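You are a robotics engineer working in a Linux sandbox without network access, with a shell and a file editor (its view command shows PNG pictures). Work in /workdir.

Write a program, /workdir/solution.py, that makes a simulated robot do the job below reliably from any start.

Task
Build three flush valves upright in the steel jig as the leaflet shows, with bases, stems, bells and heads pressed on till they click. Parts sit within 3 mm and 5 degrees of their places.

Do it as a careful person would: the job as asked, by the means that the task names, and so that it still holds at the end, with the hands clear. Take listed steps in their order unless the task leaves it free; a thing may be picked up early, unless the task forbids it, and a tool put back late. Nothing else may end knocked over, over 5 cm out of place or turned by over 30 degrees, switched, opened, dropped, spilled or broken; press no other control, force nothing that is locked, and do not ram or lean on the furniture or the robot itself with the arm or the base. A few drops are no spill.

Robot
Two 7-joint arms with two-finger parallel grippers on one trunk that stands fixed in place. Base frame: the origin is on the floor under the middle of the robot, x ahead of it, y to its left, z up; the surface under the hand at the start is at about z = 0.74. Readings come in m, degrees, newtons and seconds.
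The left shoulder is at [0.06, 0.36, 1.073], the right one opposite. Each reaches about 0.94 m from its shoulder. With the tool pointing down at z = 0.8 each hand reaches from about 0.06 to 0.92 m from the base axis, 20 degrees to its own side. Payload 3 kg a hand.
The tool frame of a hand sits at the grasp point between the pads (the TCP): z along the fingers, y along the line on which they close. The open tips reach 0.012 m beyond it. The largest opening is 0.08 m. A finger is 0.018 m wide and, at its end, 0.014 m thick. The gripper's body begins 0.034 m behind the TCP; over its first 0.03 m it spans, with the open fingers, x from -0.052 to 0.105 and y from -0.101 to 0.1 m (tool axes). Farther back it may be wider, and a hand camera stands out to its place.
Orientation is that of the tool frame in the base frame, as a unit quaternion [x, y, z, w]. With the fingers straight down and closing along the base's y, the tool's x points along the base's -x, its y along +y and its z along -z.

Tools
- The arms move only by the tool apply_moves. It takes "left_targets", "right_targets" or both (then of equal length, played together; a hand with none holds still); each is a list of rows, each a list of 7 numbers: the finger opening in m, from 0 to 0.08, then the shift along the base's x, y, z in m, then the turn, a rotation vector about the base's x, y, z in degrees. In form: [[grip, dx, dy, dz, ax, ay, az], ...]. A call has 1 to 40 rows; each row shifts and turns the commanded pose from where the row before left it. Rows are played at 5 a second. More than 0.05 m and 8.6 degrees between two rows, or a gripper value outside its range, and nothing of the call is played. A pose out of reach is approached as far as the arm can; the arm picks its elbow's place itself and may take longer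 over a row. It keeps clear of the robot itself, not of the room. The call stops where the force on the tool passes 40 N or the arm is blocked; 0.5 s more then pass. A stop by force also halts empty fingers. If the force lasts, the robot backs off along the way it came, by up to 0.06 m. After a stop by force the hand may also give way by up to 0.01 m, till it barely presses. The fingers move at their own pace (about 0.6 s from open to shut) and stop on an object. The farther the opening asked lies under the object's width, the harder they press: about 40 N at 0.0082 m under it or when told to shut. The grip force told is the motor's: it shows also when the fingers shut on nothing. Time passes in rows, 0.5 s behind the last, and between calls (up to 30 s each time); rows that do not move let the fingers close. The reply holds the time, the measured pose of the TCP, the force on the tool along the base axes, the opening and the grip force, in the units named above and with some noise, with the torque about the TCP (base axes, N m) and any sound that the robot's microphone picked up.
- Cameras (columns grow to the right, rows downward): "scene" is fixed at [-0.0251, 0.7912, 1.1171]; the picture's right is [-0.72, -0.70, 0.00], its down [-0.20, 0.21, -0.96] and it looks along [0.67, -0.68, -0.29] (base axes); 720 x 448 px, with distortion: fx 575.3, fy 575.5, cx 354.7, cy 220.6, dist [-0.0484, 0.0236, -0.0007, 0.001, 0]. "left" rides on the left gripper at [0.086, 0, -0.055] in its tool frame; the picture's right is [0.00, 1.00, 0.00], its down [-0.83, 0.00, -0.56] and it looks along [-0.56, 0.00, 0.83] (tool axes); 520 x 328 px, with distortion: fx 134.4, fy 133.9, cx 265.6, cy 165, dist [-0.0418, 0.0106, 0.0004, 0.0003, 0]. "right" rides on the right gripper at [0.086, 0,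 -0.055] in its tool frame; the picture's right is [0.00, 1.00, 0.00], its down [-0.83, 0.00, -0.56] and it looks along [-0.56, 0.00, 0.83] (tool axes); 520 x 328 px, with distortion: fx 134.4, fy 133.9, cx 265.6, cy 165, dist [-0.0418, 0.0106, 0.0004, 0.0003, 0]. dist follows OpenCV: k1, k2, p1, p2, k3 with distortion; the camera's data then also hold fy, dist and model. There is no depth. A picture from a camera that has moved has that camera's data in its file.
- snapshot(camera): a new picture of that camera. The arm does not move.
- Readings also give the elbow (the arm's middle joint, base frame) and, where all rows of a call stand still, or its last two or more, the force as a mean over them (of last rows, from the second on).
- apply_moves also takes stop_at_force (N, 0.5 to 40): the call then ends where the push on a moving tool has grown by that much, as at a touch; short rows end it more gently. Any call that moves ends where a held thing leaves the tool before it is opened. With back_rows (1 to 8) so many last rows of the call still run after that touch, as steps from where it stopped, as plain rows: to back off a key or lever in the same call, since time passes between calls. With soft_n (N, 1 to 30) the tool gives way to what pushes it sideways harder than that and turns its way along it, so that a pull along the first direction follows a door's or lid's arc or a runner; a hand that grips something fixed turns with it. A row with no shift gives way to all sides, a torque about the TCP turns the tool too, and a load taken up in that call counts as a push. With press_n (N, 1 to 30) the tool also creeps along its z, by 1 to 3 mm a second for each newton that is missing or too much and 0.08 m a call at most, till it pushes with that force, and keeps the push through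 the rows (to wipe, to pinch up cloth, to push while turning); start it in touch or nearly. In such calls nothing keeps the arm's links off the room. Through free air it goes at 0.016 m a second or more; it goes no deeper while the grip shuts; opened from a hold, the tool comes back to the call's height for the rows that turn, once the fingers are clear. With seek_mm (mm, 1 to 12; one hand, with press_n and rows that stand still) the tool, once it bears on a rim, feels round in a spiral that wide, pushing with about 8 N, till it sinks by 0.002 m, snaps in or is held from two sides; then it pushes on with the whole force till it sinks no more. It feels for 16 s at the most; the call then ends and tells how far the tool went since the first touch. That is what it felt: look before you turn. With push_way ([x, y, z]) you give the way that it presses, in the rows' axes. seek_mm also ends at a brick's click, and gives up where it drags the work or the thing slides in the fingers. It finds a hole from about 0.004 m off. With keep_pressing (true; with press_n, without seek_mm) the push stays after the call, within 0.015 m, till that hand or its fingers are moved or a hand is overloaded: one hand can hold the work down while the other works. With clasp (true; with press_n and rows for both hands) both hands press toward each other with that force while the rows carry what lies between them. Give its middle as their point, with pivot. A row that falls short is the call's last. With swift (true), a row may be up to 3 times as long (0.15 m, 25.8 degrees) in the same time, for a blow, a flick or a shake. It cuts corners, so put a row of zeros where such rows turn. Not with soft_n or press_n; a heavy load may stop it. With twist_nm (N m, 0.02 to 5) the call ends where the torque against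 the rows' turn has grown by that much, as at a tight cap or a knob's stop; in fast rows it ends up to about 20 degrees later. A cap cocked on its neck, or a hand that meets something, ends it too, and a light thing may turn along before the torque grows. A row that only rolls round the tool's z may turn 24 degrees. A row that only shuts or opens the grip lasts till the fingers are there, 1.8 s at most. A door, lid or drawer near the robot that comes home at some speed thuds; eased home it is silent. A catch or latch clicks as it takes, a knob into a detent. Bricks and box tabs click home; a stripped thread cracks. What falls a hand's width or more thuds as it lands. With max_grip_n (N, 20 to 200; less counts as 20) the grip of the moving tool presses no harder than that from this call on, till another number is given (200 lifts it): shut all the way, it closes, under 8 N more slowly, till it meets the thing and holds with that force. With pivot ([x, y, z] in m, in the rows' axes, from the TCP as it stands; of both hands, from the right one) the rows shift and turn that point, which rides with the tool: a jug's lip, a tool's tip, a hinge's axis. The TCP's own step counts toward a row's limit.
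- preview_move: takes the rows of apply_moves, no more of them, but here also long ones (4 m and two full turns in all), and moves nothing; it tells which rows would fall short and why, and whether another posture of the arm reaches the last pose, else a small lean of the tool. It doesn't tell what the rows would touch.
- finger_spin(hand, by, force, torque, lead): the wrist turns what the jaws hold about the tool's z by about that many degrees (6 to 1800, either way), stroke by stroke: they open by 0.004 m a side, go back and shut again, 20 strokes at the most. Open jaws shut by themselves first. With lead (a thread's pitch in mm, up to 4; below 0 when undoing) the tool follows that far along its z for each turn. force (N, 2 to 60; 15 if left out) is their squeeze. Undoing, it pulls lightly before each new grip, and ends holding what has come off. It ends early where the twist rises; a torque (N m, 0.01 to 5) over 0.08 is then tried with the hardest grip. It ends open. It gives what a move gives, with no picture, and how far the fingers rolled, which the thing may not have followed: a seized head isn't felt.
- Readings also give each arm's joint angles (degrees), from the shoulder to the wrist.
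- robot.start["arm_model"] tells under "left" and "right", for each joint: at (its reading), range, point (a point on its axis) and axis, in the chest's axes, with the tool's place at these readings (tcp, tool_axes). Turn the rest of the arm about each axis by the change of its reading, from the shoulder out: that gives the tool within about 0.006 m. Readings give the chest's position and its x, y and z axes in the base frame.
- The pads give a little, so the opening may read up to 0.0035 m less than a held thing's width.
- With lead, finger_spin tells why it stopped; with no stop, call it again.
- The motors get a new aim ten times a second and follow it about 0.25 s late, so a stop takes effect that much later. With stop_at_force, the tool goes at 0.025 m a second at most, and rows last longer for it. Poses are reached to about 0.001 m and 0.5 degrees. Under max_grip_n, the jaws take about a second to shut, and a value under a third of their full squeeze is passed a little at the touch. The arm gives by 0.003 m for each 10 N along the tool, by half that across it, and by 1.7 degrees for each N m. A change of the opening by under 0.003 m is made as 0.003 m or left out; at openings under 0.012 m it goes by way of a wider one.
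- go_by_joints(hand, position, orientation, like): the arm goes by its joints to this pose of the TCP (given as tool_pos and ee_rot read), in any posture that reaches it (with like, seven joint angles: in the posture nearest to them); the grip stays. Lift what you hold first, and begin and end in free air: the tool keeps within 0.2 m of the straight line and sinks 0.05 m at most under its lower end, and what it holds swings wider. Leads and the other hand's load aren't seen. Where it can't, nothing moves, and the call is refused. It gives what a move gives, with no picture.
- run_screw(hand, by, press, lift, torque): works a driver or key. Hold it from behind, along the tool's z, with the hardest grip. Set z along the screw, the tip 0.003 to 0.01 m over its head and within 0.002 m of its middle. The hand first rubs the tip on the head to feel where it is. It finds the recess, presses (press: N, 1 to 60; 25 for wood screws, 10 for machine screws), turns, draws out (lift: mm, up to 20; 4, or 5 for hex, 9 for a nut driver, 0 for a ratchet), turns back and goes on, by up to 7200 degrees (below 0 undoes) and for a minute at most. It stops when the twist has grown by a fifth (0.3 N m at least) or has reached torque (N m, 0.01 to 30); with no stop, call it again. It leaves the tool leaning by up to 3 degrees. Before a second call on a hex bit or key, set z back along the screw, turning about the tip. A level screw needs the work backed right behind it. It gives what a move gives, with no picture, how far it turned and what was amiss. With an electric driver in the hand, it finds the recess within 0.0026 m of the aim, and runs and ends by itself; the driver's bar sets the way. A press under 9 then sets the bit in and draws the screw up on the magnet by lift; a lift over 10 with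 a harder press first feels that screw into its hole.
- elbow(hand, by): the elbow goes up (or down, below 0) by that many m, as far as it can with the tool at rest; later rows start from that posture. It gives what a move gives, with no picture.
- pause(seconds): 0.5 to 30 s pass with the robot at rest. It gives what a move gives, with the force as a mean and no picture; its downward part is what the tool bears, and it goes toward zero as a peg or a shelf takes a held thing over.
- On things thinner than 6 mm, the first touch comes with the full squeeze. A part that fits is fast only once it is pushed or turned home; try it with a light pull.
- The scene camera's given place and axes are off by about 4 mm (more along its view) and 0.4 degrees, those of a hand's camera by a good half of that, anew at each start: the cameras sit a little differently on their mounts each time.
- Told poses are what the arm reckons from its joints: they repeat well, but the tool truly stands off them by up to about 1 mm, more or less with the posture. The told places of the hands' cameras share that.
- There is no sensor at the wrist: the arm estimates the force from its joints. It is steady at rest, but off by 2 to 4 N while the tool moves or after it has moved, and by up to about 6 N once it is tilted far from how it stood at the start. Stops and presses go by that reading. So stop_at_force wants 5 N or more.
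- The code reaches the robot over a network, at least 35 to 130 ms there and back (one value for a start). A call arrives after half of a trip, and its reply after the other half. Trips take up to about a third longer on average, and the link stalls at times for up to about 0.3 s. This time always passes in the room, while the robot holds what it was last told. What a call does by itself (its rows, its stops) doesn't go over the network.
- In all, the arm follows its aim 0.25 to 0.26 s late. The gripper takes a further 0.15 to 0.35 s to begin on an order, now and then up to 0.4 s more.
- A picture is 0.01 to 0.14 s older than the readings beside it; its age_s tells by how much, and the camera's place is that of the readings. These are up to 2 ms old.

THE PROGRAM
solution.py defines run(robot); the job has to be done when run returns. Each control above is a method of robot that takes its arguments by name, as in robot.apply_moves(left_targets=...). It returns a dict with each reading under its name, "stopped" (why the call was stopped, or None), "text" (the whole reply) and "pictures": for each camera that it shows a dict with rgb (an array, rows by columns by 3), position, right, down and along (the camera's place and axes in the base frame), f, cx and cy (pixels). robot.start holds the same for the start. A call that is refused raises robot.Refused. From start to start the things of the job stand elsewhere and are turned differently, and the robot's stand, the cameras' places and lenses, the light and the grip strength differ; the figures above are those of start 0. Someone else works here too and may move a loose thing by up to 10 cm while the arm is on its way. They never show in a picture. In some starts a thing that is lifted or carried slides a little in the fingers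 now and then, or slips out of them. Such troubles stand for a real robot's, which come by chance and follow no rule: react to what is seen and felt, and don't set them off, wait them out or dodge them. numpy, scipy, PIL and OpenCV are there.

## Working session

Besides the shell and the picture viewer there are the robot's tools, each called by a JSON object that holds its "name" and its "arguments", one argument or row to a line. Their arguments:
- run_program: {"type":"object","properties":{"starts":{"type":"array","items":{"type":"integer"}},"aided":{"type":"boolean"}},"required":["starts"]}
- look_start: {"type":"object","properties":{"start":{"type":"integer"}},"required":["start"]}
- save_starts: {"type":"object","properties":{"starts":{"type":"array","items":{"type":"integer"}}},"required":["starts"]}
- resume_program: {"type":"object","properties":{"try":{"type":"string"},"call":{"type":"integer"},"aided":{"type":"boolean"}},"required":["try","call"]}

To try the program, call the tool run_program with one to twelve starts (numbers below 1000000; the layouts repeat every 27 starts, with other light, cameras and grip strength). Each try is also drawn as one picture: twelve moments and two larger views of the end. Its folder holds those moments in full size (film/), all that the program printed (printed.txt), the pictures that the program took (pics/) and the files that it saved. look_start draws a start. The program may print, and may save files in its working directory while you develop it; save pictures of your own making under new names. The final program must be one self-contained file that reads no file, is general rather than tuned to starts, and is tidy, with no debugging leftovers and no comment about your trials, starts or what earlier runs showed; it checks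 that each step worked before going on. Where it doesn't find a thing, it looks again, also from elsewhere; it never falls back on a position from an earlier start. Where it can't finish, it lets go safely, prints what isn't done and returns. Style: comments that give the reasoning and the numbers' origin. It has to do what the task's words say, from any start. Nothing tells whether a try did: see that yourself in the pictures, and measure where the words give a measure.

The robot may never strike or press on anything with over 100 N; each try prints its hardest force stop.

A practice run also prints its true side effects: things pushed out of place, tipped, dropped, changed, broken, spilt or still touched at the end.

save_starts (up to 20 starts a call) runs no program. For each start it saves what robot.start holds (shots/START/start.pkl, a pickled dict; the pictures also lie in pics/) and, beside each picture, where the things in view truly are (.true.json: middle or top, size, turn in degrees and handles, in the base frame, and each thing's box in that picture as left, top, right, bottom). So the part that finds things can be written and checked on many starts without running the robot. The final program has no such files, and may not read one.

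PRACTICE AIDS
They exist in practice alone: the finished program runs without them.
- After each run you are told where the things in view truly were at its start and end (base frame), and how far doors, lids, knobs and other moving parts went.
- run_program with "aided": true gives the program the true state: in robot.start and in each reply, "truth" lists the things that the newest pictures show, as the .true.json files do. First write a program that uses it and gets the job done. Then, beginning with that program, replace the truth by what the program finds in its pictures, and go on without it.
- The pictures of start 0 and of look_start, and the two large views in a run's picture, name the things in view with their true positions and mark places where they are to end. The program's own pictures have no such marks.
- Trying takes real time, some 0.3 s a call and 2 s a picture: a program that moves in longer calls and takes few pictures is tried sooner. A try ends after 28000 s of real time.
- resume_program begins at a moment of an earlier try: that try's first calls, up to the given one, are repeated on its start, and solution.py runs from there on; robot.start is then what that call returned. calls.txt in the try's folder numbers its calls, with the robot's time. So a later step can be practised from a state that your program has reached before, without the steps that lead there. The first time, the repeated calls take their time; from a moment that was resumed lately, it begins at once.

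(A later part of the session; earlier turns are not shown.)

```bash
cd /workdir && cat src/a_base.py src/b_shape.py src/c_parts.py
```

```text
import contextlib
import copy
import functools
import itertools
import re
from collections import namedtuple
from types import SimpleNamespace

import cv2
import numpy as np
from scipy import ndimage
from scipy.linalg import block_diag
from scipy.sparse.csgraph import dijkstra
from scipy.spatial import cKDTree
from scipy.spatial.distance import cdist
from scipy.spatial.transform import Rotation

X, Y, Z = np.eye(3)
MM = 0.001
TABLE = 0.74                                    # bench top, from the task
DOWN = np.diag([-1.0, 1.0, -1.0])               # tool axes with the fingers straight down
OPEN = 0.08                                     # largest finger opening


# ---------------------------------------------------------------- geometry

def norm(v):
    return np.linalg.norm(v, axis=-1)


def unit(v):
    return v / np.maximum(norm(v), 1e-12)[..., None]


def dot(a, b):
    return np.einsum("...i,...i->...", a, b)


def turn(axis, degrees):
    """Rotation matrix (or matrices) about a unit axis."""
    return Rotation.from_rotvec(np.asarray(axis) * np.asarray(degrees, float)[..., None], degrees=True).as_matrix()


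def rotvec(R):
    return Rotation.from_matrix(R).as_rotvec()


def angle(a, b):
    return np.degrees(np.arccos(np.clip(dot(a, b), -1, 1)))


def frame(z, x=(0.8, 0.36, 0.48)):
    """Axes with the given z and with x as near to the given x as can be."""
    z = unit(np.asarray(z, float))
    y = unit(np.cross(z, x))
    return np.stack([np.cross(y, z), y, z], -1)


def pose(p, R=np.eye(3)):
    """Homogeneous pose (or poses)."""
    p, R = np.asarray(p, float), np.asarray(R, float)
    T = np.zeros(np.broadcast_shapes(p.shape[:-1], R.shape[:-2]) + (4, 4))
    T[..., :3, :3], T[..., :3, 3], T[..., 3, 3] = R, p, 1
    return T


def pos(T):
    return T[..., :3, 3]


def rot(T):
    return T[..., :3, :3]


def axis(T, i=2):
    return T[..., :3, i]


def inv(T):
    R = np.swapaxes(rot(T), -1, -2)
    return pose(-np.einsum("...ij,...j->...i", R, pos(T)), R)


def carry(T, points):
    """Points (n, 3) moved by a pose, or by each of many poses."""
    return points @ np.swapaxes(rot(T), -1, -2) + pos(T)[..., None, :]


def shifted(T, d):
    return pose(pos(T) + d, rot(T))


def twist(d):
    """The pose (or poses) of a small shift and rotation vector."""
    return pose(d[..., :3], Rotation.from_rotvec(d[..., 3:]).as_matrix())


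def about(point, motion):
    """The motion, made about a point instead of the origin."""
    return pose(point) @ motion @ pose(-point)
# ---------------------------------------------------------------- shapes

class Turned:
    """A piece turned about an upright axis. Its profile lists radius, height, ... in mm, counter-clockwise."""

    CELL, RIM = 0.5 * MM, 0.05

    def __init__(self, profile, at=(0, 0)):
        self.corners = np.reshape(profile, (-1, 2)) * MM
        self.at = np.array([*at, 0]) * MM
        (_, foot), (radius, top) = self.corners.min(0), self.corners.max(0)
        self.low, self.high = self.at + [-radius, -radius, foot], self.at + [radius, radius, top]
        self.origin = np.array([0, foot - self.RIM])
        self.size = np.array([radius + self.RIM, top - foot + 2 * self.RIM])
        wall = np.zeros(np.round(self.size / self.CELL).astype(int)[::-1] + 1, np.uint8)
        cv2.fillPoly(wall, [np.round((self.corners - self.origin) / self.CELL).astype(np.int32)], 1)
        filled = np.maximum.accumulate(wall[:, ::-1], 1)[:, ::-1]
        self.tables = [((ndimage.distance_transform_edt(1 - m) - ndimage.distance_transform_edt(m) + m) * self.CELL)
                       .astype(np.float32) for m in (wall, filled)]

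    def distance(self, p, solid):
        r, h = np.hypot(p[..., 0] - self.at[0], p[..., 1] - self.at[1]), p[..., 2] - self.origin[1]
        r0, h0 = np.minimum(r, self.size[0]), np.clip(h, 0, self.size[1])
        return self.tables[solid][(h0 / self.CELL + 0.5).astype(int), (r0 / self.CELL + 0.5).astype(int)] + np.hypot(r - r0, h - h0)

    def sides(self):
        """Start, run and outward normal of each side of the profile."""
        run = np.roll(self.corners, -1, 0) - self.corners
        return self.corners, run, unit(run[:, ::-1] * [1, -1])

    def edges(self, step):
        """Points on the rings, each with its tangent and the two faces that meet there (normal times width)."""
        corners, run, normals = self.sides()
        normals = normals * norm(run)[:, None]
        for (r, h), n1, n2 in zip(corners, np.roll(normals, 1, 0), normals):
            if r > 0:
                for a in np.linspace(0, 2 * np.pi, max(8, int(2 * np.pi * r / step)), endpoint=False):
                    e = np.array([np.cos(a), np.sin(a), 0])
                    yield self.at + r * e + h * Z, np.cross(Z, e), n1[0] * e + n1[1] * Z, n2[0] * e + n2[1] * Z

    def flanks(self, step):
        """Points of the profile whose outline runs wherever the line of sight grazes them."""
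        for start, run, n in zip(*self.sides()):
            count = int(norm(run) / step + 0.6) * (n[0] > 0.2)
            for i, side in itertools.product(range(count), (-1, 1)):
                yield (*self.at[:2], *(start + run * (i + 0.5) / count), *n, side)


class Block:
    """A box given by two corners in mm, leaning about its y axis if asked."""

    def __init__(self, low, high, lean=0, at=(0, 0, 0)):
        self.half = np.subtract(high, low) * MM / 2
        self.pose = pose(np.array(at) * MM, turn(Y, lean)) @ pose(np.add(high, low) * MM / 2)
        self.corners = carry(self.pose, self.half * list(itertools.product((-1, 1), repeat=3)))
        self.low, self.high = self.corners.min(0), self.corners.max(0)

    def distance(self, p, solid):
        d = np.abs((p - pos(self.pose)) @ rot(self.pose)) - self.half
        return norm(np.maximum(d, 0)) + np.minimum(d.max(-1), 0)

    def edges(self, step):
        for i, s1, s2 in itertools.product(range(3), (-1, 1), (-1, 1)):
            t, n1, n2 = np.roll(rot(self.pose).T, -i, 0) * [[1], [s1], [s2]]
            a, b, c = np.roll(self.half, -i)
            count = int(2 * a / step + 0.3)
            for k in range(count):
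                yield pos(self.pose) + t * a * ((2 * k + 1) / count - 1) + n1 * b + n2 * c, t, n1 * 2 * c, n2 * 2 * b

    def flanks(self, step):
        return ()


class Shape:
    """A rigid form made of pieces. `step` is the spacing of the points at which its edges are looked for."""

    def __init__(self, name, pieces, step):
        self.name, self.pieces = name, pieces
        self.low, self.high = np.min([p.low for p in pieces], 0), np.max([p.high for p in pieces], 0)
        self.middle, self.radius = (self.low + self.high) / 2, norm(self.high - self.low) / 2
        self.round = all(isinstance(p, Turned) and not p.at.any() for p in pieces)
        self.edges = np.array([e for p in pieces for e in p.edges(step * MM)])
        self.edges = self.edges[self.distance(self.edges[:, 0]) > -MM]
        self.flanks = np.reshape([f for p in pieces for f in p.flanks(step * MM)], (-1, 7))

    def distance(self, p, solid=False):
        return np.min([piece.distance(p, solid) for piece in self.pieces], 0)

    def outline(self, eyes, focal, thin=1):
        """The edges seen from each eye: points, tangents, outward normals, and which of them show.

        A crease counts only where both its faces are over 2.5 pixels wide; else it blurs into the next edge."""
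        point, tangent, n1, n2 = np.swapaxes(self.edges[::thin], 0, 1)
        sight = eyes[:, None] - point
        wide1, wide2 = (dot(sight, n) / dot(sight, sight) * np.reshape(focal, (-1, 1)) for n in (n1, n2))
        n1, n2 = unit(n1), unit(n2)
        faces = (wide1 * wide2 < 0) | ((np.minimum(wide1, wide2) > 2.5) & (dot(n1, n2) < 0.75))

        x, y, r, h, nr, nh, side = self.flanks[::thin].T
        dx, dy = eyes[:, :1] - x, eyes[:, 1:2] - y
        graze = (r - nh * (eyes[:, 2:] - h) / nr) / np.maximum(np.hypot(dx, dy), 1e-6)
        a = np.arctan2(dy, dx) + side * np.arccos(np.clip(graze, -1, 1))
        e = np.stack([np.cos(a), np.sin(a), 0 * a], -1)
        r, nr, nh = r[:, None], nr[:, None], nh[:, None]
        flank = np.stack([x, y, h], -1) + r * e, nr * Z - nh * e, nr * e + nh * Z
        joined = [np.concatenate([np.broadcast_to(a, sight.shape), b], 1) for a, b in zip((point, tangent, unit(n1 + n2)), flank)]
        return *joined, np.concatenate([faces, np.abs(graze) < 1], 1)


class Thing:
    """A shape at a pose."""

    def __init__(self, shape, T):
        self.shape, self.pose, self.support = shape, T, 0.0

    @property
    def middle(self):
        return carry(self.pose, self.shape.middle[None])[0]

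    def local(self, points):
        return (points - pos(self.pose)) @ rot(self.pose)

    def distance(self, points, reach=0.05, solid=True):
        """Distance from the thing, its hollows counted as solid; beyond `reach` just that from its bounding box."""
        p = self.local(points)
        outside = np.maximum(np.abs(p - self.shape.middle) - (self.shape.high - self.shape.middle), 0)
        d = np.sqrt(dot(outside, outside))
        near = d < reach
        d[near] = self.shape.distance(p[near], solid)
        return d

    def hides(self, points, eye):
        """Whether the thing stands between each point and the eye, found by marching along the lines of sight."""
        p = self.local(points)
        way = self.local(eye) - p
        with np.errstate(divide="ignore", invalid="ignore"):
            a, b = (self.shape.low - p) / way, (self.shape.high - p) / way
        t, end = np.maximum(np.minimum(a, b).max(-1), 0), np.minimum(np.maximum(a, b).min(-1), 1)
        hidden, length, live = np.zeros(len(p), bool), norm(way), np.arange(len(p))
        for stride in 1.5 * MM * 1.12 ** np.arange(30):
            live = live[(t[live] < end[live]) & ~hidden[live]]
            if not len(live):
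                break
            d = self.shape.distance(p[live] + t[live, None] * way[live])
            hidden[live] = d <= 0
            t[live] += np.maximum(d, stride) / length[live]
        return hidden
def tube(inner, outer, foot, top, at=(0, 0)):
    return Turned([inner, foot, outer, foot, outer, top, inner, top], at)


class Kind(Shape):
    """A kind of part. `core` lists balls (x, y, z, radius in mm) inside its outline, `rests` the ways it can lie
    (tilt and spin in degrees, and mm between its lowest point and the bench), `lays` the tilts at which it may be put down."""

    def __init__(self, name, pieces, step, core, rests, lays=(0,)):
        super().__init__(name, pieces, step)
        self.core = np.array(core) * MM
        spine = np.linspace([0, 0, 0], [0, 0, self.high[2]], int(self.high[2] / 0.012) + 2)
        self.skin = np.vstack([np.column_stack([spine, -self.distance(spine, True)]), np.pad(self.edges[::3, 0], ((0, 0), (0, 1)))])
        self.rests, self.lays = [self.lying(*rest) for rest in rests], [self.lying(tilt, 0, 0) for tilt in lays]

    def lying(self, tilt, spin, lift):
        R = turn(Y, tilt) @ turn(Z, spin)
        height = TABLE + lift * MM - (self.edges[:, 0] @ R.T)[:, 2].min()
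        return pose([*-(R @ self.core[0, :3])[:2], height], R)


def ring(radius, height, size):
    return [(*turn(Z, a)[:2, 0] * radius, height, size) for a in range(0, 360, 60)]


# The parts and the furniture, in mm, as measured in close pictures. A part's frame lies in its foot, z up.
WASHER = Kind("washer", [tube(23.6, 32, 0, 5.5)], 6, ring(28, 3, 4), [(0, 0, 3), (0, 0, 16)])
SEAL = Kind("seal", [Turned([6, 0, 27, 0, 29.3, 3.5, 5.4, 3.5])], 6, ring(14, 2, 12), [(0, 0, 3), (0, 0, 18)])
BASE = Kind("base", [Turned([18.7, 0, 23.2, 0, 23.2, 51.3, 39.4, 51.3, 39.4, 54, 18.7, 54]),
                     Turned([30.7, 72.5, 39.3, 72.5, 39.3, 75.3, 34, 75.3, 34, 83.5, 30.7, 83.5])], 7,
            [(0, 0, 34, 23), (0, 0, 12, 13), (0, 0, 56, 22)] + ring(28, 60, 9)[::2], [(0, 0, 4), (180, 0, 3), (90, 0, 3), (73, 0, 3)], (0, 73))
STEM = Kind("stem", [Turned([0, 0, 5.4, 0, 5.4, 4, 10, 4, 10, 25.3, 29.6, 25.3, 29.6, 27, 27, 28, 27, 86.5, 11.9, 86.5,
                             11.9, 238, 9.4, 238, 9.4, 100, 0, 100])], 6,
            [(0, 0, 57, 27), (0, 0, 150, 12), (0, 0, 226, 12), (0, 0, 188, 12), (0, 0, 112, 12), (0, 0, 12, 10)],
            [(tilt, 0, 4) for tilt in range(0, 90, 4)] + [(tilt, 0, lift) for tilt in range(88, 113, 4) for lift in (1, 10)], [95.7])
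BELL = Kind("bell", [Turned([37, 0, 39, 0, 39, 12.5, 34.6, 13.5, 33.7, 92, 33.1, 102, 30.2, 109, 23, 115.4, 15, 118.5,
                             12.3, 118.5, 12.3, 114, 24, 109, 30, 98, 32, 10])], 6,
            [(0, 0, 58, 33), (0, 0, 30, 32), (0, 0, 88, 30)], [(0, 0, 4), (10, 0, 4), (180, 0, 3), (93, 0, 3), (83, 0, 3), (103, 0, 3)], (0, 93.8))
HEAD = Kind("head", [Turned([12.2, 0.6, 15.6, 0.6, 15.6, 28.4, 9.8, 28.4, 9.8, 27, 12.2, 27]),
                     Block((15, -2.6, 2.4), (47.7, 2.6, 5)), Block((15, -2.6, 24), (47.7, 2.6, 26.6)),
                     Block((44.7, -2.6, 5), (47.7, 2.6, 24))], 4,
            [(0, 0, 14, 14), (44, 0, 14, 3), (30, 0, 24, 3), (30, 0, 5, 3)],
            [(4, 0, 4), (18, 0, 3), (-12, 0, 4), (176, 0, 4), (90, 70, 3), (90, -70, 3)], (0, -90))
KINDS = (WASHER, BASE, SEAL, STEM, BELL, HEAD)

SOCKETS, ROWS = (110, 0, -110), (97, 0, -97)
JIG = Shape("jig", [Block((-55, -160, 2), (55, 160, 12))]
            + [Turned([24.5, 12, 36.6, 12, 36.6, 61, 33.6, 61, 33.6, 58, 24.5, 58], (0, y)) for y in SOCKETS], 9)
LEFT_MAT = Shape("left mat", [Block((-170, -140, 0), (149, 140, 6))] + [piece for y in ROWS for piece in (
    Turned([0, 6, 28, 6, 28, 16, 23, 16, 23, 20, 0, 20], (-102, y)), tube(7, 24, 6, 18, (0, y)), tube(24, 30.3, 6, 25, (106, y)))], 12)
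RIGHT_MAT = Shape("right mat", [Block((-167, -140, 0), (153, 140, 6))] + [tube(11, 19, 6, 30, (115, y)) for y in ROWS], 10)
LEAFLET = Shape("leaflet", [Block((0, -210, 0), (2, 210, 302), 29.5, (0, 0, 4)), Block((0, -210, 0), (193, 210, 3))], 15)
TRAY = Shape("tray", [Block((-170, -138, 0), (170, -134, 60)), Block((-170, 134, 0), (170, 138, 60)),
                      Block((-170, -134, 0), (-166, 134, 60)), Block((166, -134, 0), (170, 134, 60))], 15)
CLOTH = Shape("cloth", [Turned([0, 0, 115, 0, 115, 95, 75, 170, 0, 170], (-15, -15))], 50)     # heaped in the tray
BODY = Shape("robot", [Turned([0, 0, 150, 0, 150, 800, 0, 800])]
             + [Turned([0, 0, 80, 0, 80, 400, 0, 400], (60, y)) for y in (-360, 360)], 50)    # trunk and shoulders, from the bench up
```

```bash
cd /workdir && cat src/d_view.py src/e_fit.py
```

```text
# ---------------------------------------------------------------- pictures

class Mount:
    """What is learnt about one camera: how it really sits, and which hue the bench has in its pictures."""

    def __init__(self, mm, degrees):
        self.doubt = doubt_of((mm, mm, 2 * mm), [degrees] * 3)
        self.expected = self.error = np.zeros(6)
        self.bench = []

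    def loosened(self):
        """A copy that may shift by what one arm's reckoning differs from the other's."""
        other = copy.copy(self)
        other.expected, other.doubt = self.error, doubt_of([1.5] * 3, [0.1] * 3)
        return other

    def align(self, views, pads):
        """The dark pads stand still in all pictures of an open hand. How far they show from where they should,
        at `pads` in the camera's frame, tells how the camera sits to the fingers."""
        grey, pixels = np.median([view.rgb.mean(2) for view in views], 0), views[0].lens(pads)
        found = pixels.copy()
        for u, _ in itertools.product(found, range(3)):
            column, row = np.round(u).astype(int) - [19, 22]
            window = grey[row:row + 45, column:column + 39]
            dark, light = np.percentile(window, [10, 60])
            weight = np.clip((light - window) / (light - dark) * 2.5 - 0.75, 0, 1)
            blobs = ndimage.label(weight > 0)[0]
            weight *= blobs == np.argmax(np.bincount(blobs.ravel(), weight.ravel()))
            u[:] = np.add(ndimage.center_of_mass(weight)[::-1], [column, row])
        J = np.column_stack([(views[0].lens(carry(inv(twist(d)), pads)) - pixels).ravel() for d in np.eye(6) * 1e-4]) / 1e-4
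        self.doubt = self.doubt + J.T @ J / 0.25 ** 2           # a blob's middle is good to a quarter of a pixel
        self.expected = self.error = np.linalg.solve(self.doubt, J.T @ (found - pixels).ravel() / 0.25 ** 2)


class View:
    """One picture, with the place it was taken from. `gap` is the finger opening, for a camera on a hand."""

    def __init__(self, picture, mount, gap=None):
        self.mount = mount
        axes = np.array([picture[k] for k in ("right", "down", "along")]).T
        self.told = pose(picture["position"], Rotation.from_matrix(axes).as_matrix())
        self.focal = np.array([picture["f"], picture.get("fy", picture["f"])])
        self.centre = np.array([picture["cx"], picture["cy"]])
        self.dist = picture.get("dist", np.zeros(5))
        self.rgb = np.asarray(picture["rgb"])
        self.open = np.zeros(self.rgb.shape[:2], np.uint8)
        self.open[3:-3, 3:-3] = 1
        if gap is not None:
            self.blank_hand(gap)
        # This mix of the colours ignores shade, is the same for the green bench and the blue mats, and 0.12 higher for grey.
        self.hue = np.log(cv2.GaussianBlur(self.rgb.astype(np.float32), (0, 0), 0.8) + 4) @ np.float32([0.95, -0.63, -0.32])
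        green = (self.rgb[::4, ::4] @ [-1.0, 2.0, -1.0])[self.open[::4, ::4] > 0]
        mount.bench.append(np.median(self.hue[::4, ::4][self.open[::4, ::4] > 0][green >= np.percentile(green, 92)]))

    def blank_hand(self, gap):
        """Leave out the palm, which fills the picture's lower edge, and the fingers."""
        self.open[int(self.centre[1] + 0.72 * self.focal[1]):] = 0
        for block in fingers(gap):
            hull = cv2.convexHull(self.lens(carry(inv(CAMERA), block.corners)).astype(np.int32))
            cv2.fillConvexPoly(self.open, hull, 0)
            cv2.polylines(self.open, [hull], True, 0, 9)

    @property
    def pose(self):
        return self.told @ twist(self.mount.error)

    @property
    def eye(self):
        return pos(self.pose)

    def lens(self, q):
        """Pixels of points given in the camera's frame."""
        depth = np.maximum(q[..., 2], 1e-3)
        x, y = q[..., 0] / depth, q[..., 1] / depth
        k1, k2, p1, p2, k3 = self.dist
        r = np.minimum(x * x + y * y, 6)
        g = 1 + r * (k1 + r * (k2 + r * k3))
        return np.stack([x * g + 2 * p1 * x * y + p2 * (r + 2 * x * x), y * g + 2 * p2 * x * y + p1 * (r + 2 * y * y)], -1) * self.focal + self.centre

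    def project(self, points):
        """Points in the camera's frame, their pixels, the flat index of these, and whether the picture shows them."""
        T = self.pose
        q = (points - pos(T)) @ rot(T)
        pixels = self.lens(q)
        rows, columns = self.open.shape
        index = (np.clip(pixels[..., 1], 0, rows - 1) + 0.5).astype(int) * columns + (np.clip(pixels[..., 0], 0, columns - 1) + 0.5).astype(int)
        return q, pixels, index, (q[..., 2] > 0.02) & (self.open.ravel()[index] > 0)

    def across(self, q, pixels, tangents):
        """The direction in the picture that crosses each edge."""
        t = unit(self.lens(q + 1e-4 * tangents @ rot(self.pose)) - pixels)
        return np.stack([-t[..., 1], t[..., 0]], -1)

    def edges(self):
        """Edge strength at twice the resolution, as a vector of twice the edge's angle, in units of the grain.

        Projected on an expected direction, such vectors give zero on average for clutter and noise."""
        image = np.sqrt(self.rgb.astype(np.float32) + 6)
        image = cv2.GaussianBlur(cv2.resize(image, None, fx=2, fy=2, interpolation=cv2.INTER_CUBIC), (0, 0), 0.9)
        gx, gy = cv2.Sobel(image, -1, 1, 0, scale=0.25), cv2.Sobel(image, -1, 0, 1, scale=0.25)
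        vectors = cv2.GaussianBlur(np.dstack([(gx * gx - gy * gy).sum(2), 2 * (gx * gy).sum(2)]), (0, 0), 0.7)
        size = np.sqrt(np.hypot(vectors[..., 0], vectors[..., 1])) + 1e-6
        return vectors / (size * (2 * np.percentile(size[::4, ::4], 30) + 0.06))[..., None]

    def rough_edges(self):
        """The same, with all clear edges alike and smeared over a few pixels, for searching."""
        level = self.edges / (3 + norm(self.edges))[..., None]
        return cv2.GaussianBlur(cv2.resize(level, None, fx=0.5, fy=0.5, interpolation=cv2.INTER_AREA), (0, 0), 1.5).reshape(-1, 2)

    def inland(self):
        """For each pixel, how far it is from the nearest one that shows bare bench or mat."""
        bare = cv2.medianBlur(((self.hue < np.median(self.mount.bench) + 0.055) & (self.open > 0)).astype(np.uint8), 3)
        _, labels, stats, _ = cv2.connectedComponentsWithStats(bare)
        bare[stats[labels, cv2.CC_STAT_AREA] < 300] = 0             # glimpses through a bore or a loop
        return cv2.distanceTransform(1 - bare, cv2.DIST_L2, 5).ravel()

    def room(self, points):
        """Radius of the largest ball at each point that would cover no bare bench; infinite where the point isn't shown."""
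        q, _, index, shown = self.project(points)
        return np.where(shown, self.inland[index] * q[..., 2] / self.focal[0], np.inf)

    def measure(self, points, tangents, reach):
        """For each model edge: how many pixels off the picture has it, how strong it is, and how a shift would move it."""
        q, pixels, _, shown = self.project(points)
        n = self.across(q, pixels, tangents)
        scale = self.focal[0] / np.maximum(q[:, 2], 0.02)
        width = np.clip(reach * scale, 1.5, 9)
        steps = np.linspace(-1, 1, 19)
        taps = (2 * (pixels[:, None] + (width[:, None] * steps)[..., None] * n[:, None]) + 0.5).astype(np.float32)
        response = np.einsum("nkc,nc->nk", cv2.remap(self.edges, taps, None, cv2.INTER_CUBIC), doubled(n))
        before, here, after = response[:, :-2], response[:, 1:-1], response[:, 2:]
        peaks = np.where((here >= before) & (here > after), np.maximum(here, 0), 0)
        i, k = np.arange(len(q)), np.argmax(peaks / (peaks + 4) * np.exp(-steps[1:-1] ** 2), 1)
        a, b, c = before[i, k], here[i, k], after[i, k]
        offset = width * (steps[k + 1] + (a - c) / np.minimum(a - 2 * b + c, -1e-6) / 18 * (peaks[i, k] > 0))
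        slope = scale[:, None] * np.column_stack([n, -dot(n, q[:, :2]) * scale / self.focal[0]])
        return offset, peaks[i, k] * shown, slope, q, width


def doubled(n):
    return np.stack([n[..., 0] ** 2 - n[..., 1] ** 2, 2 * n[..., 0] * n[..., 1]], -1)


CAMERA = pose([0.086, 0, -0.055], frame([-0.56, 0, 0.83], Y))       # in the tool's frame, from the task
PADS = np.array([[4.5, -42.6, -1], [4.5, 43, -1]]) * MM             # the middles of what it sees of the wide open pads


def fingers(gap):
    """Pad, shank and root of both fingers, as boxes in the tool's frame."""
    g = gap / 2 / MM
    spans = [(9, g, g + 14, -10, 12), (10, g + 4, g + 23, -21, -10), (11, g + 2, g + 27, -37, -21)]
    return [Block((-x, min(s * a, s * b), z0), (x, max(s * a, s * b), z1)) for x, a, b, z0, z1 in spans for s in (-1, 1)]


def hand_shape(gap):
    """The gripper, as far as it can hide things from the other arm's camera."""
    return Shape("hand", fingers(gap) + [Block((-25, -100, -113), (25, 100, -37))], 50)
# ---------------------------------------------------------------- fitting shapes to pictures

def doubt_of(shifts, turns, axes=np.eye(3), lever=np.zeros(3)):
    """How far a fit may stray, in mm and degrees along these axes, as the stiffness of a spring that holds it.

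    The spring acts `lever` away from the thing's middle."""
    frames = block_diag(axes, axes)
    frames[3:, :3] = np.cross(lever, axes.T).T
    return frames @ np.diag(np.r_[np.multiply(shifts, MM), np.radians(turns)] ** -2.0) @ frames.T


FREE = doubt_of((20, 20, 20), (17, 17, 17))
STANDING = doubt_of((50, 50, 0.01), (0.001, 0.001, 12))


def visible_edges(thing, views, others=(), thin=1):
    """For each view that shows the thing: the view, and the unhidden edge points and tangents in the thing's frame."""
    eyes = np.array([view.eye for view in views])
    points, tangents, normals, faces = thing.shape.outline(thing.local(eyes), [view.focal[0] for view in views], thin)
    for view, p, face in zip(views, points, faces):
        face &= view.project(carry(thing.pose, p))[3]
    which = np.nonzero(faces)
    starts, seen = carry(thing.pose, points[which] + 1.2 * MM * normals[which]), np.ones(len(which[0]), bool)
    for other in [thing] + [o for o in others if o is not thing]:
        seen[seen] = ~other.hides(starts[seen], eyes[which[0][seen]])
    faces[which] = seen
    return [(view, p[f], t[f]) for view, p, t, f in zip(views, points, tangents, faces) if f.sum() > 5]


def fit(things, views, others=(), reaches=(8, 4, 2), doubt=FREE, mounts=(), thin=1):
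    """Move the things (and the cameras on these mounts) till their edges lie on those in the pictures.

    Each stage looks for edges within its reach in mm and takes a few robust Gauss-Newton steps."""
    count = 6 * (len(things) + len(mounts))
    slot = {id(x): slice(6 * i, 6 * i + 6) for i, x in enumerate([*things, *mounts])}
    stiffness = block_diag(*np.broadcast_to(doubt, (len(things), 6, 6)), *[m.doubt for m in mounts])
    state = np.concatenate([np.zeros(6)] * len(things) + [m.error - m.expected for m in mounts])
    for reach in reaches:
        edges = [visible_edges(thing, views, others, thin) for thing in things]
        for _ in range(3):
            H, b = stiffness.copy(), -stiffness @ state
            for thing, seen in zip(things, edges):
                for view, points, tangents in seen:
                    points = carry(thing.pose, points)
                    offset, strength, slope, q, width = view.measure(points, tangents @ rot(thing.pose).T, reach * MM)
                    J = np.zeros((len(q), count))
                    g = slope @ rot(view.pose).T
                    J[:, slot[id(thing)]] = np.hstack([g, np.cross(points - thing.middle, g)])
                    if id(view.mount) in slot:
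                        J[:, slot[id(view.mount)]] = -np.hstack([slope, np.cross(q, slope)])
                    # An edge is good to half a pixel and the model to 0.7 mm; neighbouring points err alike.
                    variance = 4 * (0.25 + (0.7 * MM * norm(slope)) ** 2)
                    weight = strength ** 2 / (strength ** 2 + 4) / (1 + (offset / (0.35 * width)) ** 2) ** 2 / variance
                    H += J.T @ (J * weight[:, None])
                    b += J.T @ (weight * offset)
            for thing in things:
                if thing.shape.round:           # the pictures say nothing about a spin about its own axis
                    spin = np.r_[0, 0, 0, axis(thing.pose)]
                    H[slot[id(thing)], slot[id(thing)]] += 1e8 * np.outer(spin, spin)
            step = np.linalg.solve(H, b)
            state += step
            for thing in things:
                thing.pose = about(thing.middle, twist(step[slot[id(thing)]])) @ thing.pose
            for mount in mounts:
                mount.error = mount.expected + state[slot[id(mount)]]
    for thing, seen in zip(things, edges):
        thing.support, thing.seen = support(thing, seen)


def support(thing, edges):
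    """The share of a thing's visible edges that the pictures bear out, and how many points that rests on."""
    hits = [np.zeros(0)]
    for view, points, tangents in edges:
        offset, strength, slope, _, _ = view.measure(carry(thing.pose, points), tangents @ rot(thing.pose).T, 2 * MM)
        hits.append(strength ** 2 / (strength ** 2 + 1.5) * np.exp(-0.5 * offset ** 2 / (0.4 + (0.6 * MM * norm(slope)) ** 2)))
    hits = np.concatenate(hits)
    return hits.sum() / (len(hits) + 10), len(hits)


def scan(shape, poses, views, thin=3):
    """A rough score for each of many poses: how well the shape's outline agrees with the pictures' edges."""
    total, count = np.zeros(len(poses)), np.full(len(poses), 30.0)
    for view, i in itertools.product(views, range(0, len(poses), 500)):
        T = poses[i:i + 500]
        points, tangents, _, faces = shape.outline(carry(inv(T), view.eye[None])[:, 0], view.focal[0], thin)
        which = np.nonzero(faces)
        q, pixels, index, shown = view.project(carry(T, points)[which])
        n = view.across(q, pixels, (tangents @ np.swapaxes(rot(T), 1, 2))[which])
        total[i:i + 500] += np.bincount(which[0], dot(view.rough_edges[index], doubled(n)) * shown, len(T))
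        count[i:i + 500] += np.bincount(which[0], shown, len(T))
    return total / count
```

```bash
cd /workdir && cat src/f_find.py src/g_grasp.py
```

```text
# ---------------------------------------------------------------- finding things

def grid(centre, half, step):
    """Points of a level grid about a centre."""
    x, y = np.meshgrid(*[np.arange(-h, h + step / 2, step) for h in np.broadcast_to(half, 2)])
    return np.column_stack([x.ravel(), y.ravel(), 0 * x.ravel()]) + [centre[0], centre[1], 0]


def nearest(views, point, count):
    """The views that show a point in the most detail."""
    shown = [view for view in views if view.project(point[None])[3][0]]
    return sorted(shown, key=lambda view: norm(view.eye - point) / view.focal[0])[:count]


def find_furniture(shape, centre, half, yaws, views, known=()):
    """The best place for something that stands flat on the bench, within `half` of the centre."""
    poses = pose(grid(centre, half, 0.008)[:, None] + TABLE * Z, turn(Z, yaws)).reshape(-1, 4, 4)
    best = poses[np.argsort(-scan(shape, poses, views))[:40]]
    tries = []
    while len(best) and len(tries) < 3:
        tries.append(Thing(shape, best[0]))
        fit(tries[-1:], views, known, (8, 6, 4, 2), STANDING)
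        best = best[norm(pos(best) - pos(best[0])) > 0.02]
    return max(tries, key=lambda thing: thing.support)


def room(points, views):
    """Radius of the largest ball at each point that covers no bare bench; one picture may err."""
    return np.sort([view.room(points) for view in views], 0)[1]


def misfit(points, radius, views, known):
    """How badly a ball at each point suits the outlines in the pictures; infinite where it can't be at all."""
    free = room(points, views)
    bad = np.where((free >= radius - 9 * MM) & (free < np.inf), np.minimum(np.abs(free - radius), 0.008), np.inf)
    for thing in known:
        alive = np.flatnonzero(bad < np.inf)
        bad[alive[thing.distance(points[alive], 0.035, False) < radius - 11 * MM]] = np.inf
    return bad


def possible_poses(kind, spots, views, known):
    """Resting poses at these spots whose core lies inside the outlines in the pictures, the snuggest first."""
    found, costs = [], []
    for rest in kind.rests:
        core = carry(rest, kind.core[:, :3])
        at = spots[misfit(spots + core[0], kind.core[0, 3], views, known) < np.inf]
        reach = 0 if kind.round and abs(rest[2, 2]) > 0.999 else norm(core[:, :2]).max()
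        if reach:
            # A part's thickest place has the most room around; the rim of some large blind area has not.
            around = np.max([room(at + core[0] + 0.012 * way, views) for way in (X, -X, Y, -Y)], 0)
            at = at[np.argsort(around - room(at + core[0], views))[:200]]
        turns = turn(Z, np.linspace(0, 360, int(2 * np.pi * reach / 0.009) + 1, endpoint=False))
        i, k = np.divmod(np.arange(len(at) * len(turns)), len(turns))
        cost = misfit(at + core[0], kind.core[0, 3], views, ())[i]
        for ball, radius in zip(core[1:], kind.core[1:, 3]):
            cost += misfit(at[i] + (turns @ ball)[k], radius, views, known)
            i, k, cost = (a[cost < np.inf] for a in (i, k, cost))
        found.append(pose(at[i], turns[k]) @ rest)
        costs.append(cost)
    return np.concatenate(found)[np.argsort(np.concatenate(costs))]


def overlap(a, b):
    """Whether two things claim the same place."""
    inside = b.distance(carry(a.pose, a.shape.edges[::3, 0]), solid=True) < -4 * MM
    return isinstance(b.shape, Kind) and (inside.mean() > 0.15 or norm(a.middle - b.middle) < 0.012)


def colour_suits(thing, views):
    """Seals are orange and washers dark; their round outlines alone are too much like other rings."""
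    points = carry(thing.pose, thing.shape.core[:, :3])
    sights = [(view, view.project(points)) for view in views]
    hue = np.concatenate([view.hue.ravel()[index[shown]] - np.median(view.mount.bench) for view, (_, _, index, shown) in sights])
    light = np.concatenate([view.rgb.reshape(-1, 3)[index[shown], 1] / np.percentile(view.rgb[::8, ::8, 1], 70) for view, (_, _, index, shown) in sights])
    if thing.shape is SEAL:
        return np.mean(hue > 0.5) > 0.4
    return thing.shape is not WASHER or np.mean((light < 0.6) & (hue < 0.5)) > 0.4


def apart(kind, poses, T):
    """How far each pose is from T, measured at the part's ends."""
    half = max(kind.high[1], kind.high[2] / 2)
    marks = np.array([[0, 0, -half], [0, 0, half], [0 if kind.round else kind.high[0], 0, 0]]) + kind.middle[2] * Z
    return norm(carry(poses, marks) - carry(T, marks)).max(-1)


def distinct(kind, poses, count, gap):
    """The first poses of a list that are not near an earlier one."""
    kept = []
    while len(poses) and len(kept) < count:
        kept.append(poses[0])
        poses = poses[apart(kind, poses, poses[0]) > gap]
    return np.array(kept)


def polish(kind, poses, views, spreads=(4, 3, 2, 1.5)):
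    """Jolt each pose about and keep what scores best. The poses come back best first."""
    rng, scale = np.random.default_rng(0), np.array([1, 1, 0.5, *np.array([0.5, 0.5, 1]) / kind.radius]) * MM
    for spread in spreads:
        jolts = rng.normal(size=(20, 6)) * scale * spread
        jolts[0] = 0
        middles = carry(poses, kind.middle[None])
        turns = Rotation.from_rotvec(jolts[:, 3:]).as_matrix() @ rot(poses)[:, None]
        tries = pose(middles + jolts[:, :3] - turns @ kind.middle, turns)
        scores = scan(kind, tries.reshape(-1, 4, 4), views).reshape(len(poses), -1)
        poses = tries[np.arange(len(poses)), scores.argmax(1)]
    return poses[np.argsort(-scores.max(1))]


def best_fits(kind, poses, count, views, known):
    """Up to `count` well-supported parts, found one after the other from rough poses."""
    poses, found = poses[np.argsort(-scan(kind, poses, views, 5))], []
    for _ in range(count + 3):
        if not len(poses) or sum(thing.support > 0.58 for thing in found) >= count:
            break
        rough = distinct(kind, poses, 30, 0.006 + 0.06 * kind.radius)
        tries = [Thing(kind, T) for T in distinct(kind, polish(kind, rough, views), 7, 0.003 + 0.1 * kind.radius)]
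        for thing in tries:
            fit([thing], nearest(views, thing.middle, 8), known + found, (5, 4, 3, 2))
        sound = [t for t in tries if t.support > 0.3 and colour_suits(t, views) and not any(overlap(t, other) for other in known + found)]
        best = max(sound, key=lambda thing: thing.support, default=None)
        found += [best] if best else []
        for thing in [best] if best else tries:
            poses = poses[np.mean(thing.distance(carry(poses, kind.core[:, :3])) < 6 * MM, 1) < 0.3]
    found.sort(key=lambda thing: -thing.support)
    return found[:count]


def find_parts(kind, count, spots, views, known):
    return best_fits(kind, possible_poses(kind, spots, views, known)[:15000], count, views, known)


def find_perched(kind, poses, views, known):
    """The part, if it is near one of these poses in a seat."""
    tries = [Thing(kind, T) for T in distinct(kind, poses[np.argsort(-scan(kind, poses, views))], 4, 0.005)]
    for thing in tries:
        fit([thing], views, known, (5, 4, 3, 2))
    return sorted((thing for thing in tries if colour_suits(thing, views)), key=lambda thing: -thing.support)[:1]


def refind(part, views, known, doubt):
    """The best fit near where a part is thought to be. One bar of a loop or one rim is easily taken for the next,
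    so the fit also starts from the best of many poses that the doubt allows."""
    kind = part.shape
    jolts = np.random.default_rng(0).multivariate_normal(np.zeros(6), 2 * np.linalg.inv(doubt), 3000)
    poses = about(part.middle, twist(jolts)) @ part.pose
    tries = [Thing(kind, T) for T in [part.pose, *distinct(kind, poses[np.argsort(-scan(kind, poses, views))], 5, 0.003)]]
    for thing in tries:
        fit([thing], views, known, (5, 4, 3, 2, 2), doubt)
    note("tries", part, tries)
    return max(tries, key=lambda thing: thing.support - min(0.07, 5 * apart(kind, thing.pose, part.pose)))


def at_rest(kind):
    """The doubt about a part on the bench: it may have shifted and turned, but hardly risen or tipped."""
    return doubt_of((5, 5, 1), np.degrees(np.array([2, 2, 7]) * MM / kind.radius))


def in_hand(part, tool):
    """The doubt about a held part: it may slide and turn in the plane of the pads, and a head about its sleeve too."""
    spin = 1 if part.shape.round else 5
    return doubt_of((4, 0.7, 4), (1, 5, spin), rot(tool), pos(tool) - part.middle)
# ---------------------------------------------------------------- the hand and its grasps

def balls(xs, ys, zs, radius):
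    return [(*centre, radius) for centre in itertools.product(xs, ys, zs)]


# The gripper without its fingers as balls (x, y, z, radius in mm, tool axes): palm, sides, camera, its strut, wrist.
PALM = np.array(balls((-11, 11), np.linspace(-93, 93, 15), [-44], 8) + balls([0], np.linspace(-79, 79, 9), [-60], 22)
                + balls([0], np.linspace(-76, 76, 7), [-86], 27) + balls((-13, 13), (-95, 95), (-60, -80, -100), 9)
                + balls([-36], [0], (-61, -73), 18) + [(94, 0, -68, 20), (75, 0, -82, 13), (57, 0, -91, 12), (40, 0, -97, 12)]
                + [(0, -95, -120, 16), (0, 58, -133, 34)] + balls([0], [0], (-130, -165, -200), 48)) * MM
FINGER = np.array(balls((-4.5, 4.5), (4.5, 9.5), (7.5, -3), 4.5) + [(0, 13, -15, 10), (0, 15, -28, 12)]) * MM
PALM_GAP = 3 * MM                               # kept between the gripper's body and anything else


def hand_balls(gap):
    """The whole gripper at an opening, or at each of many."""
    finger = FINGER + np.multiply.outer(gap, [0, 0.5, 0, 0])[..., None, :]
    palm = np.broadcast_to(PALM + [0, 0, 0, PALM_GAP], np.shape(gap) + PALM.shape)
    return np.concatenate([palm, finger, finger * [1, -1, 1, 1]], -2)


def moved(T, spheres):
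    """Balls carried by poses."""
    centres = carry(T, spheres[..., :3])
    return np.concatenate([centres, np.broadcast_to(spheres[..., 3:], centres.shape[:-1] + (1,))], -1)


def grasp(width, height, pitch, cost, short=0, spin=0, x=0, play=18, roll=0):
    """The tool in a part's frame. Pitch 0 comes from the top; above 0 the camera is on the side of the foot.

    The TCP stays `short` mm before the point (x, 0, height), so that the palm clears a thick part."""
    R = turn(Z, spin) @ turn(Y, -pitch) @ DOWN @ turn(Z, roll)
    return pose((np.array([x, 0, height]) - short * R[:, 2]) * MM, R), width * MM, cost, min((width + play) * MM, OPEN)


def both(*pitches):
    return sorted({sign * pitch for pitch in pitches for sign in (-1, 1)})


def grasp_table(kind, grasps):
    """Those of the grasps that keep the palm off the part itself."""
    T, width, cost, opening = map(np.array, zip(*grasps))
    palm = moved(T, PALM)
    free = (kind.distance(palm[..., :3], True) - palm[..., 3]).min(1) > 2 * MM
    return SimpleNamespace(pose=T[free], width=width[free], cost=cost[free], opening=opening[free])


GRASPS = {kind: grasp_table(kind, grasps) for kind, grasps in {
    # Flat parts are pinched by the rim with the very tips, so that they can be let go close above their seats.
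    WASHER: [grasp(64, 13, 0, 0)] + [grasp(64, 0.5, p, 1.5, 12) for p in both(25)],
    SEAL: [grasp(58, 10.5, 0, 0), grasp(58, 12.7, 0, 1)] + [grasp(58, -1.5, p, 1.5, 12) for p in both(25)],
    # A base is held by its top ring, the fingers against the flange; by its tail only to lay it over.
    BASE: [grasp(67, 86.5, 0, 0, play=7)] + [grasp(67, 85, p, 2, 4) for p in both(90)] + [grasp(67, 85, p, 2.5, 7) for p in both(78)]
          + [grasp(46, 22, p, 4) for p in both(120, 140, 160)],
    STEM: [grasp(24, 214, 0, 0.2)]
          + [grasp(24, h, p, 0.3 + abs(h - 115) / 130 + short / 12, short) for h in range(102, 230, 18) for short in (1, 6)
             for p in both(30, 45, 60, 75, 90, 105, 120, 135)]
          + [grasp(54, h, p, 0.3 + (short - 2) / 8, short) for h in (44, 58, 72) for short in (2, 8) for p in both(45, 60, 75, 90, 105, 120, 135)]
          + [grasp(61, 56, 90, 2, 27, play=14, roll=roll) for roll in (-90, 90)],       # by the float's end faces, to fetch it from afar
    BELL: [grasp(67, 94, p, abs(p) / 100) for p in both(0, 20, 40)]
          + [grasp(67, h, p, abs(h - 75) / 100, 6) for h in (45, 60, 75, 88) for p in both(60, 67, 75, 82, 90, 105, 120)],
    # A head is held by its sleeve beside the loop; one that lies on its side, across sleeve and loop.
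    HEAD: [grasp(31, 17, p, abs(p) / 60 + abs(s) / 60, 0, s + flip) for p in both(0, 20, 40, 140) for s in both(0, 30) for flip in (0, 180)]
          + [grasp(63, 14.5, p, 2, 4, s, 16) for p in both(60, 75, 90, 110, 135) for s in (-90, 90)],
}.items()}


class World:
    """Everything that a hand must keep clear of."""

    def __init__(self):
        self.things, self.arms, self.floor, self.wall = [Thing(BODY, pose(TABLE * Z))], [], TABLE, np.inf
        self.shunned = []                       # tool poses that led to trouble

    def without(self, *things):
        other = copy.copy(self)
        other.things = [thing for thing in self.things if thing not in things]
        return other

    def including(self, *things):
        other = copy.copy(self)
        other.things = self.things + list(things)
        return other

    def clearance(self, spheres, own=None):
        """Least distance of each set of balls (..., n, 4) from the bench, the wall, the things and the other arm."""
        points, radii = spheres[..., :3].reshape(-1, 3), spheres[..., 3].ravel()
        d = np.minimum(points[:, 2] - self.floor, self.wall - points[:, 0])
        squares = dot(points, points)
        bodies = [(t.middle, t.shape.radius, t) for t in self.things] + [(*arm.bounds(), arm) for arm in self.arms if arm is not own]
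        for middle, radius, body in bodies:
            near = np.flatnonzero(squares - points @ (2 * middle) + middle @ middle < (radius + radii + 0.04) ** 2)
            if len(near):
                d[near] = np.minimum(d[near], body.distance(points[near], radii[near] + 0.04))
        return np.minimum((d - radii).reshape(spheres.shape[:-1]).min(-1), 0.04)
```

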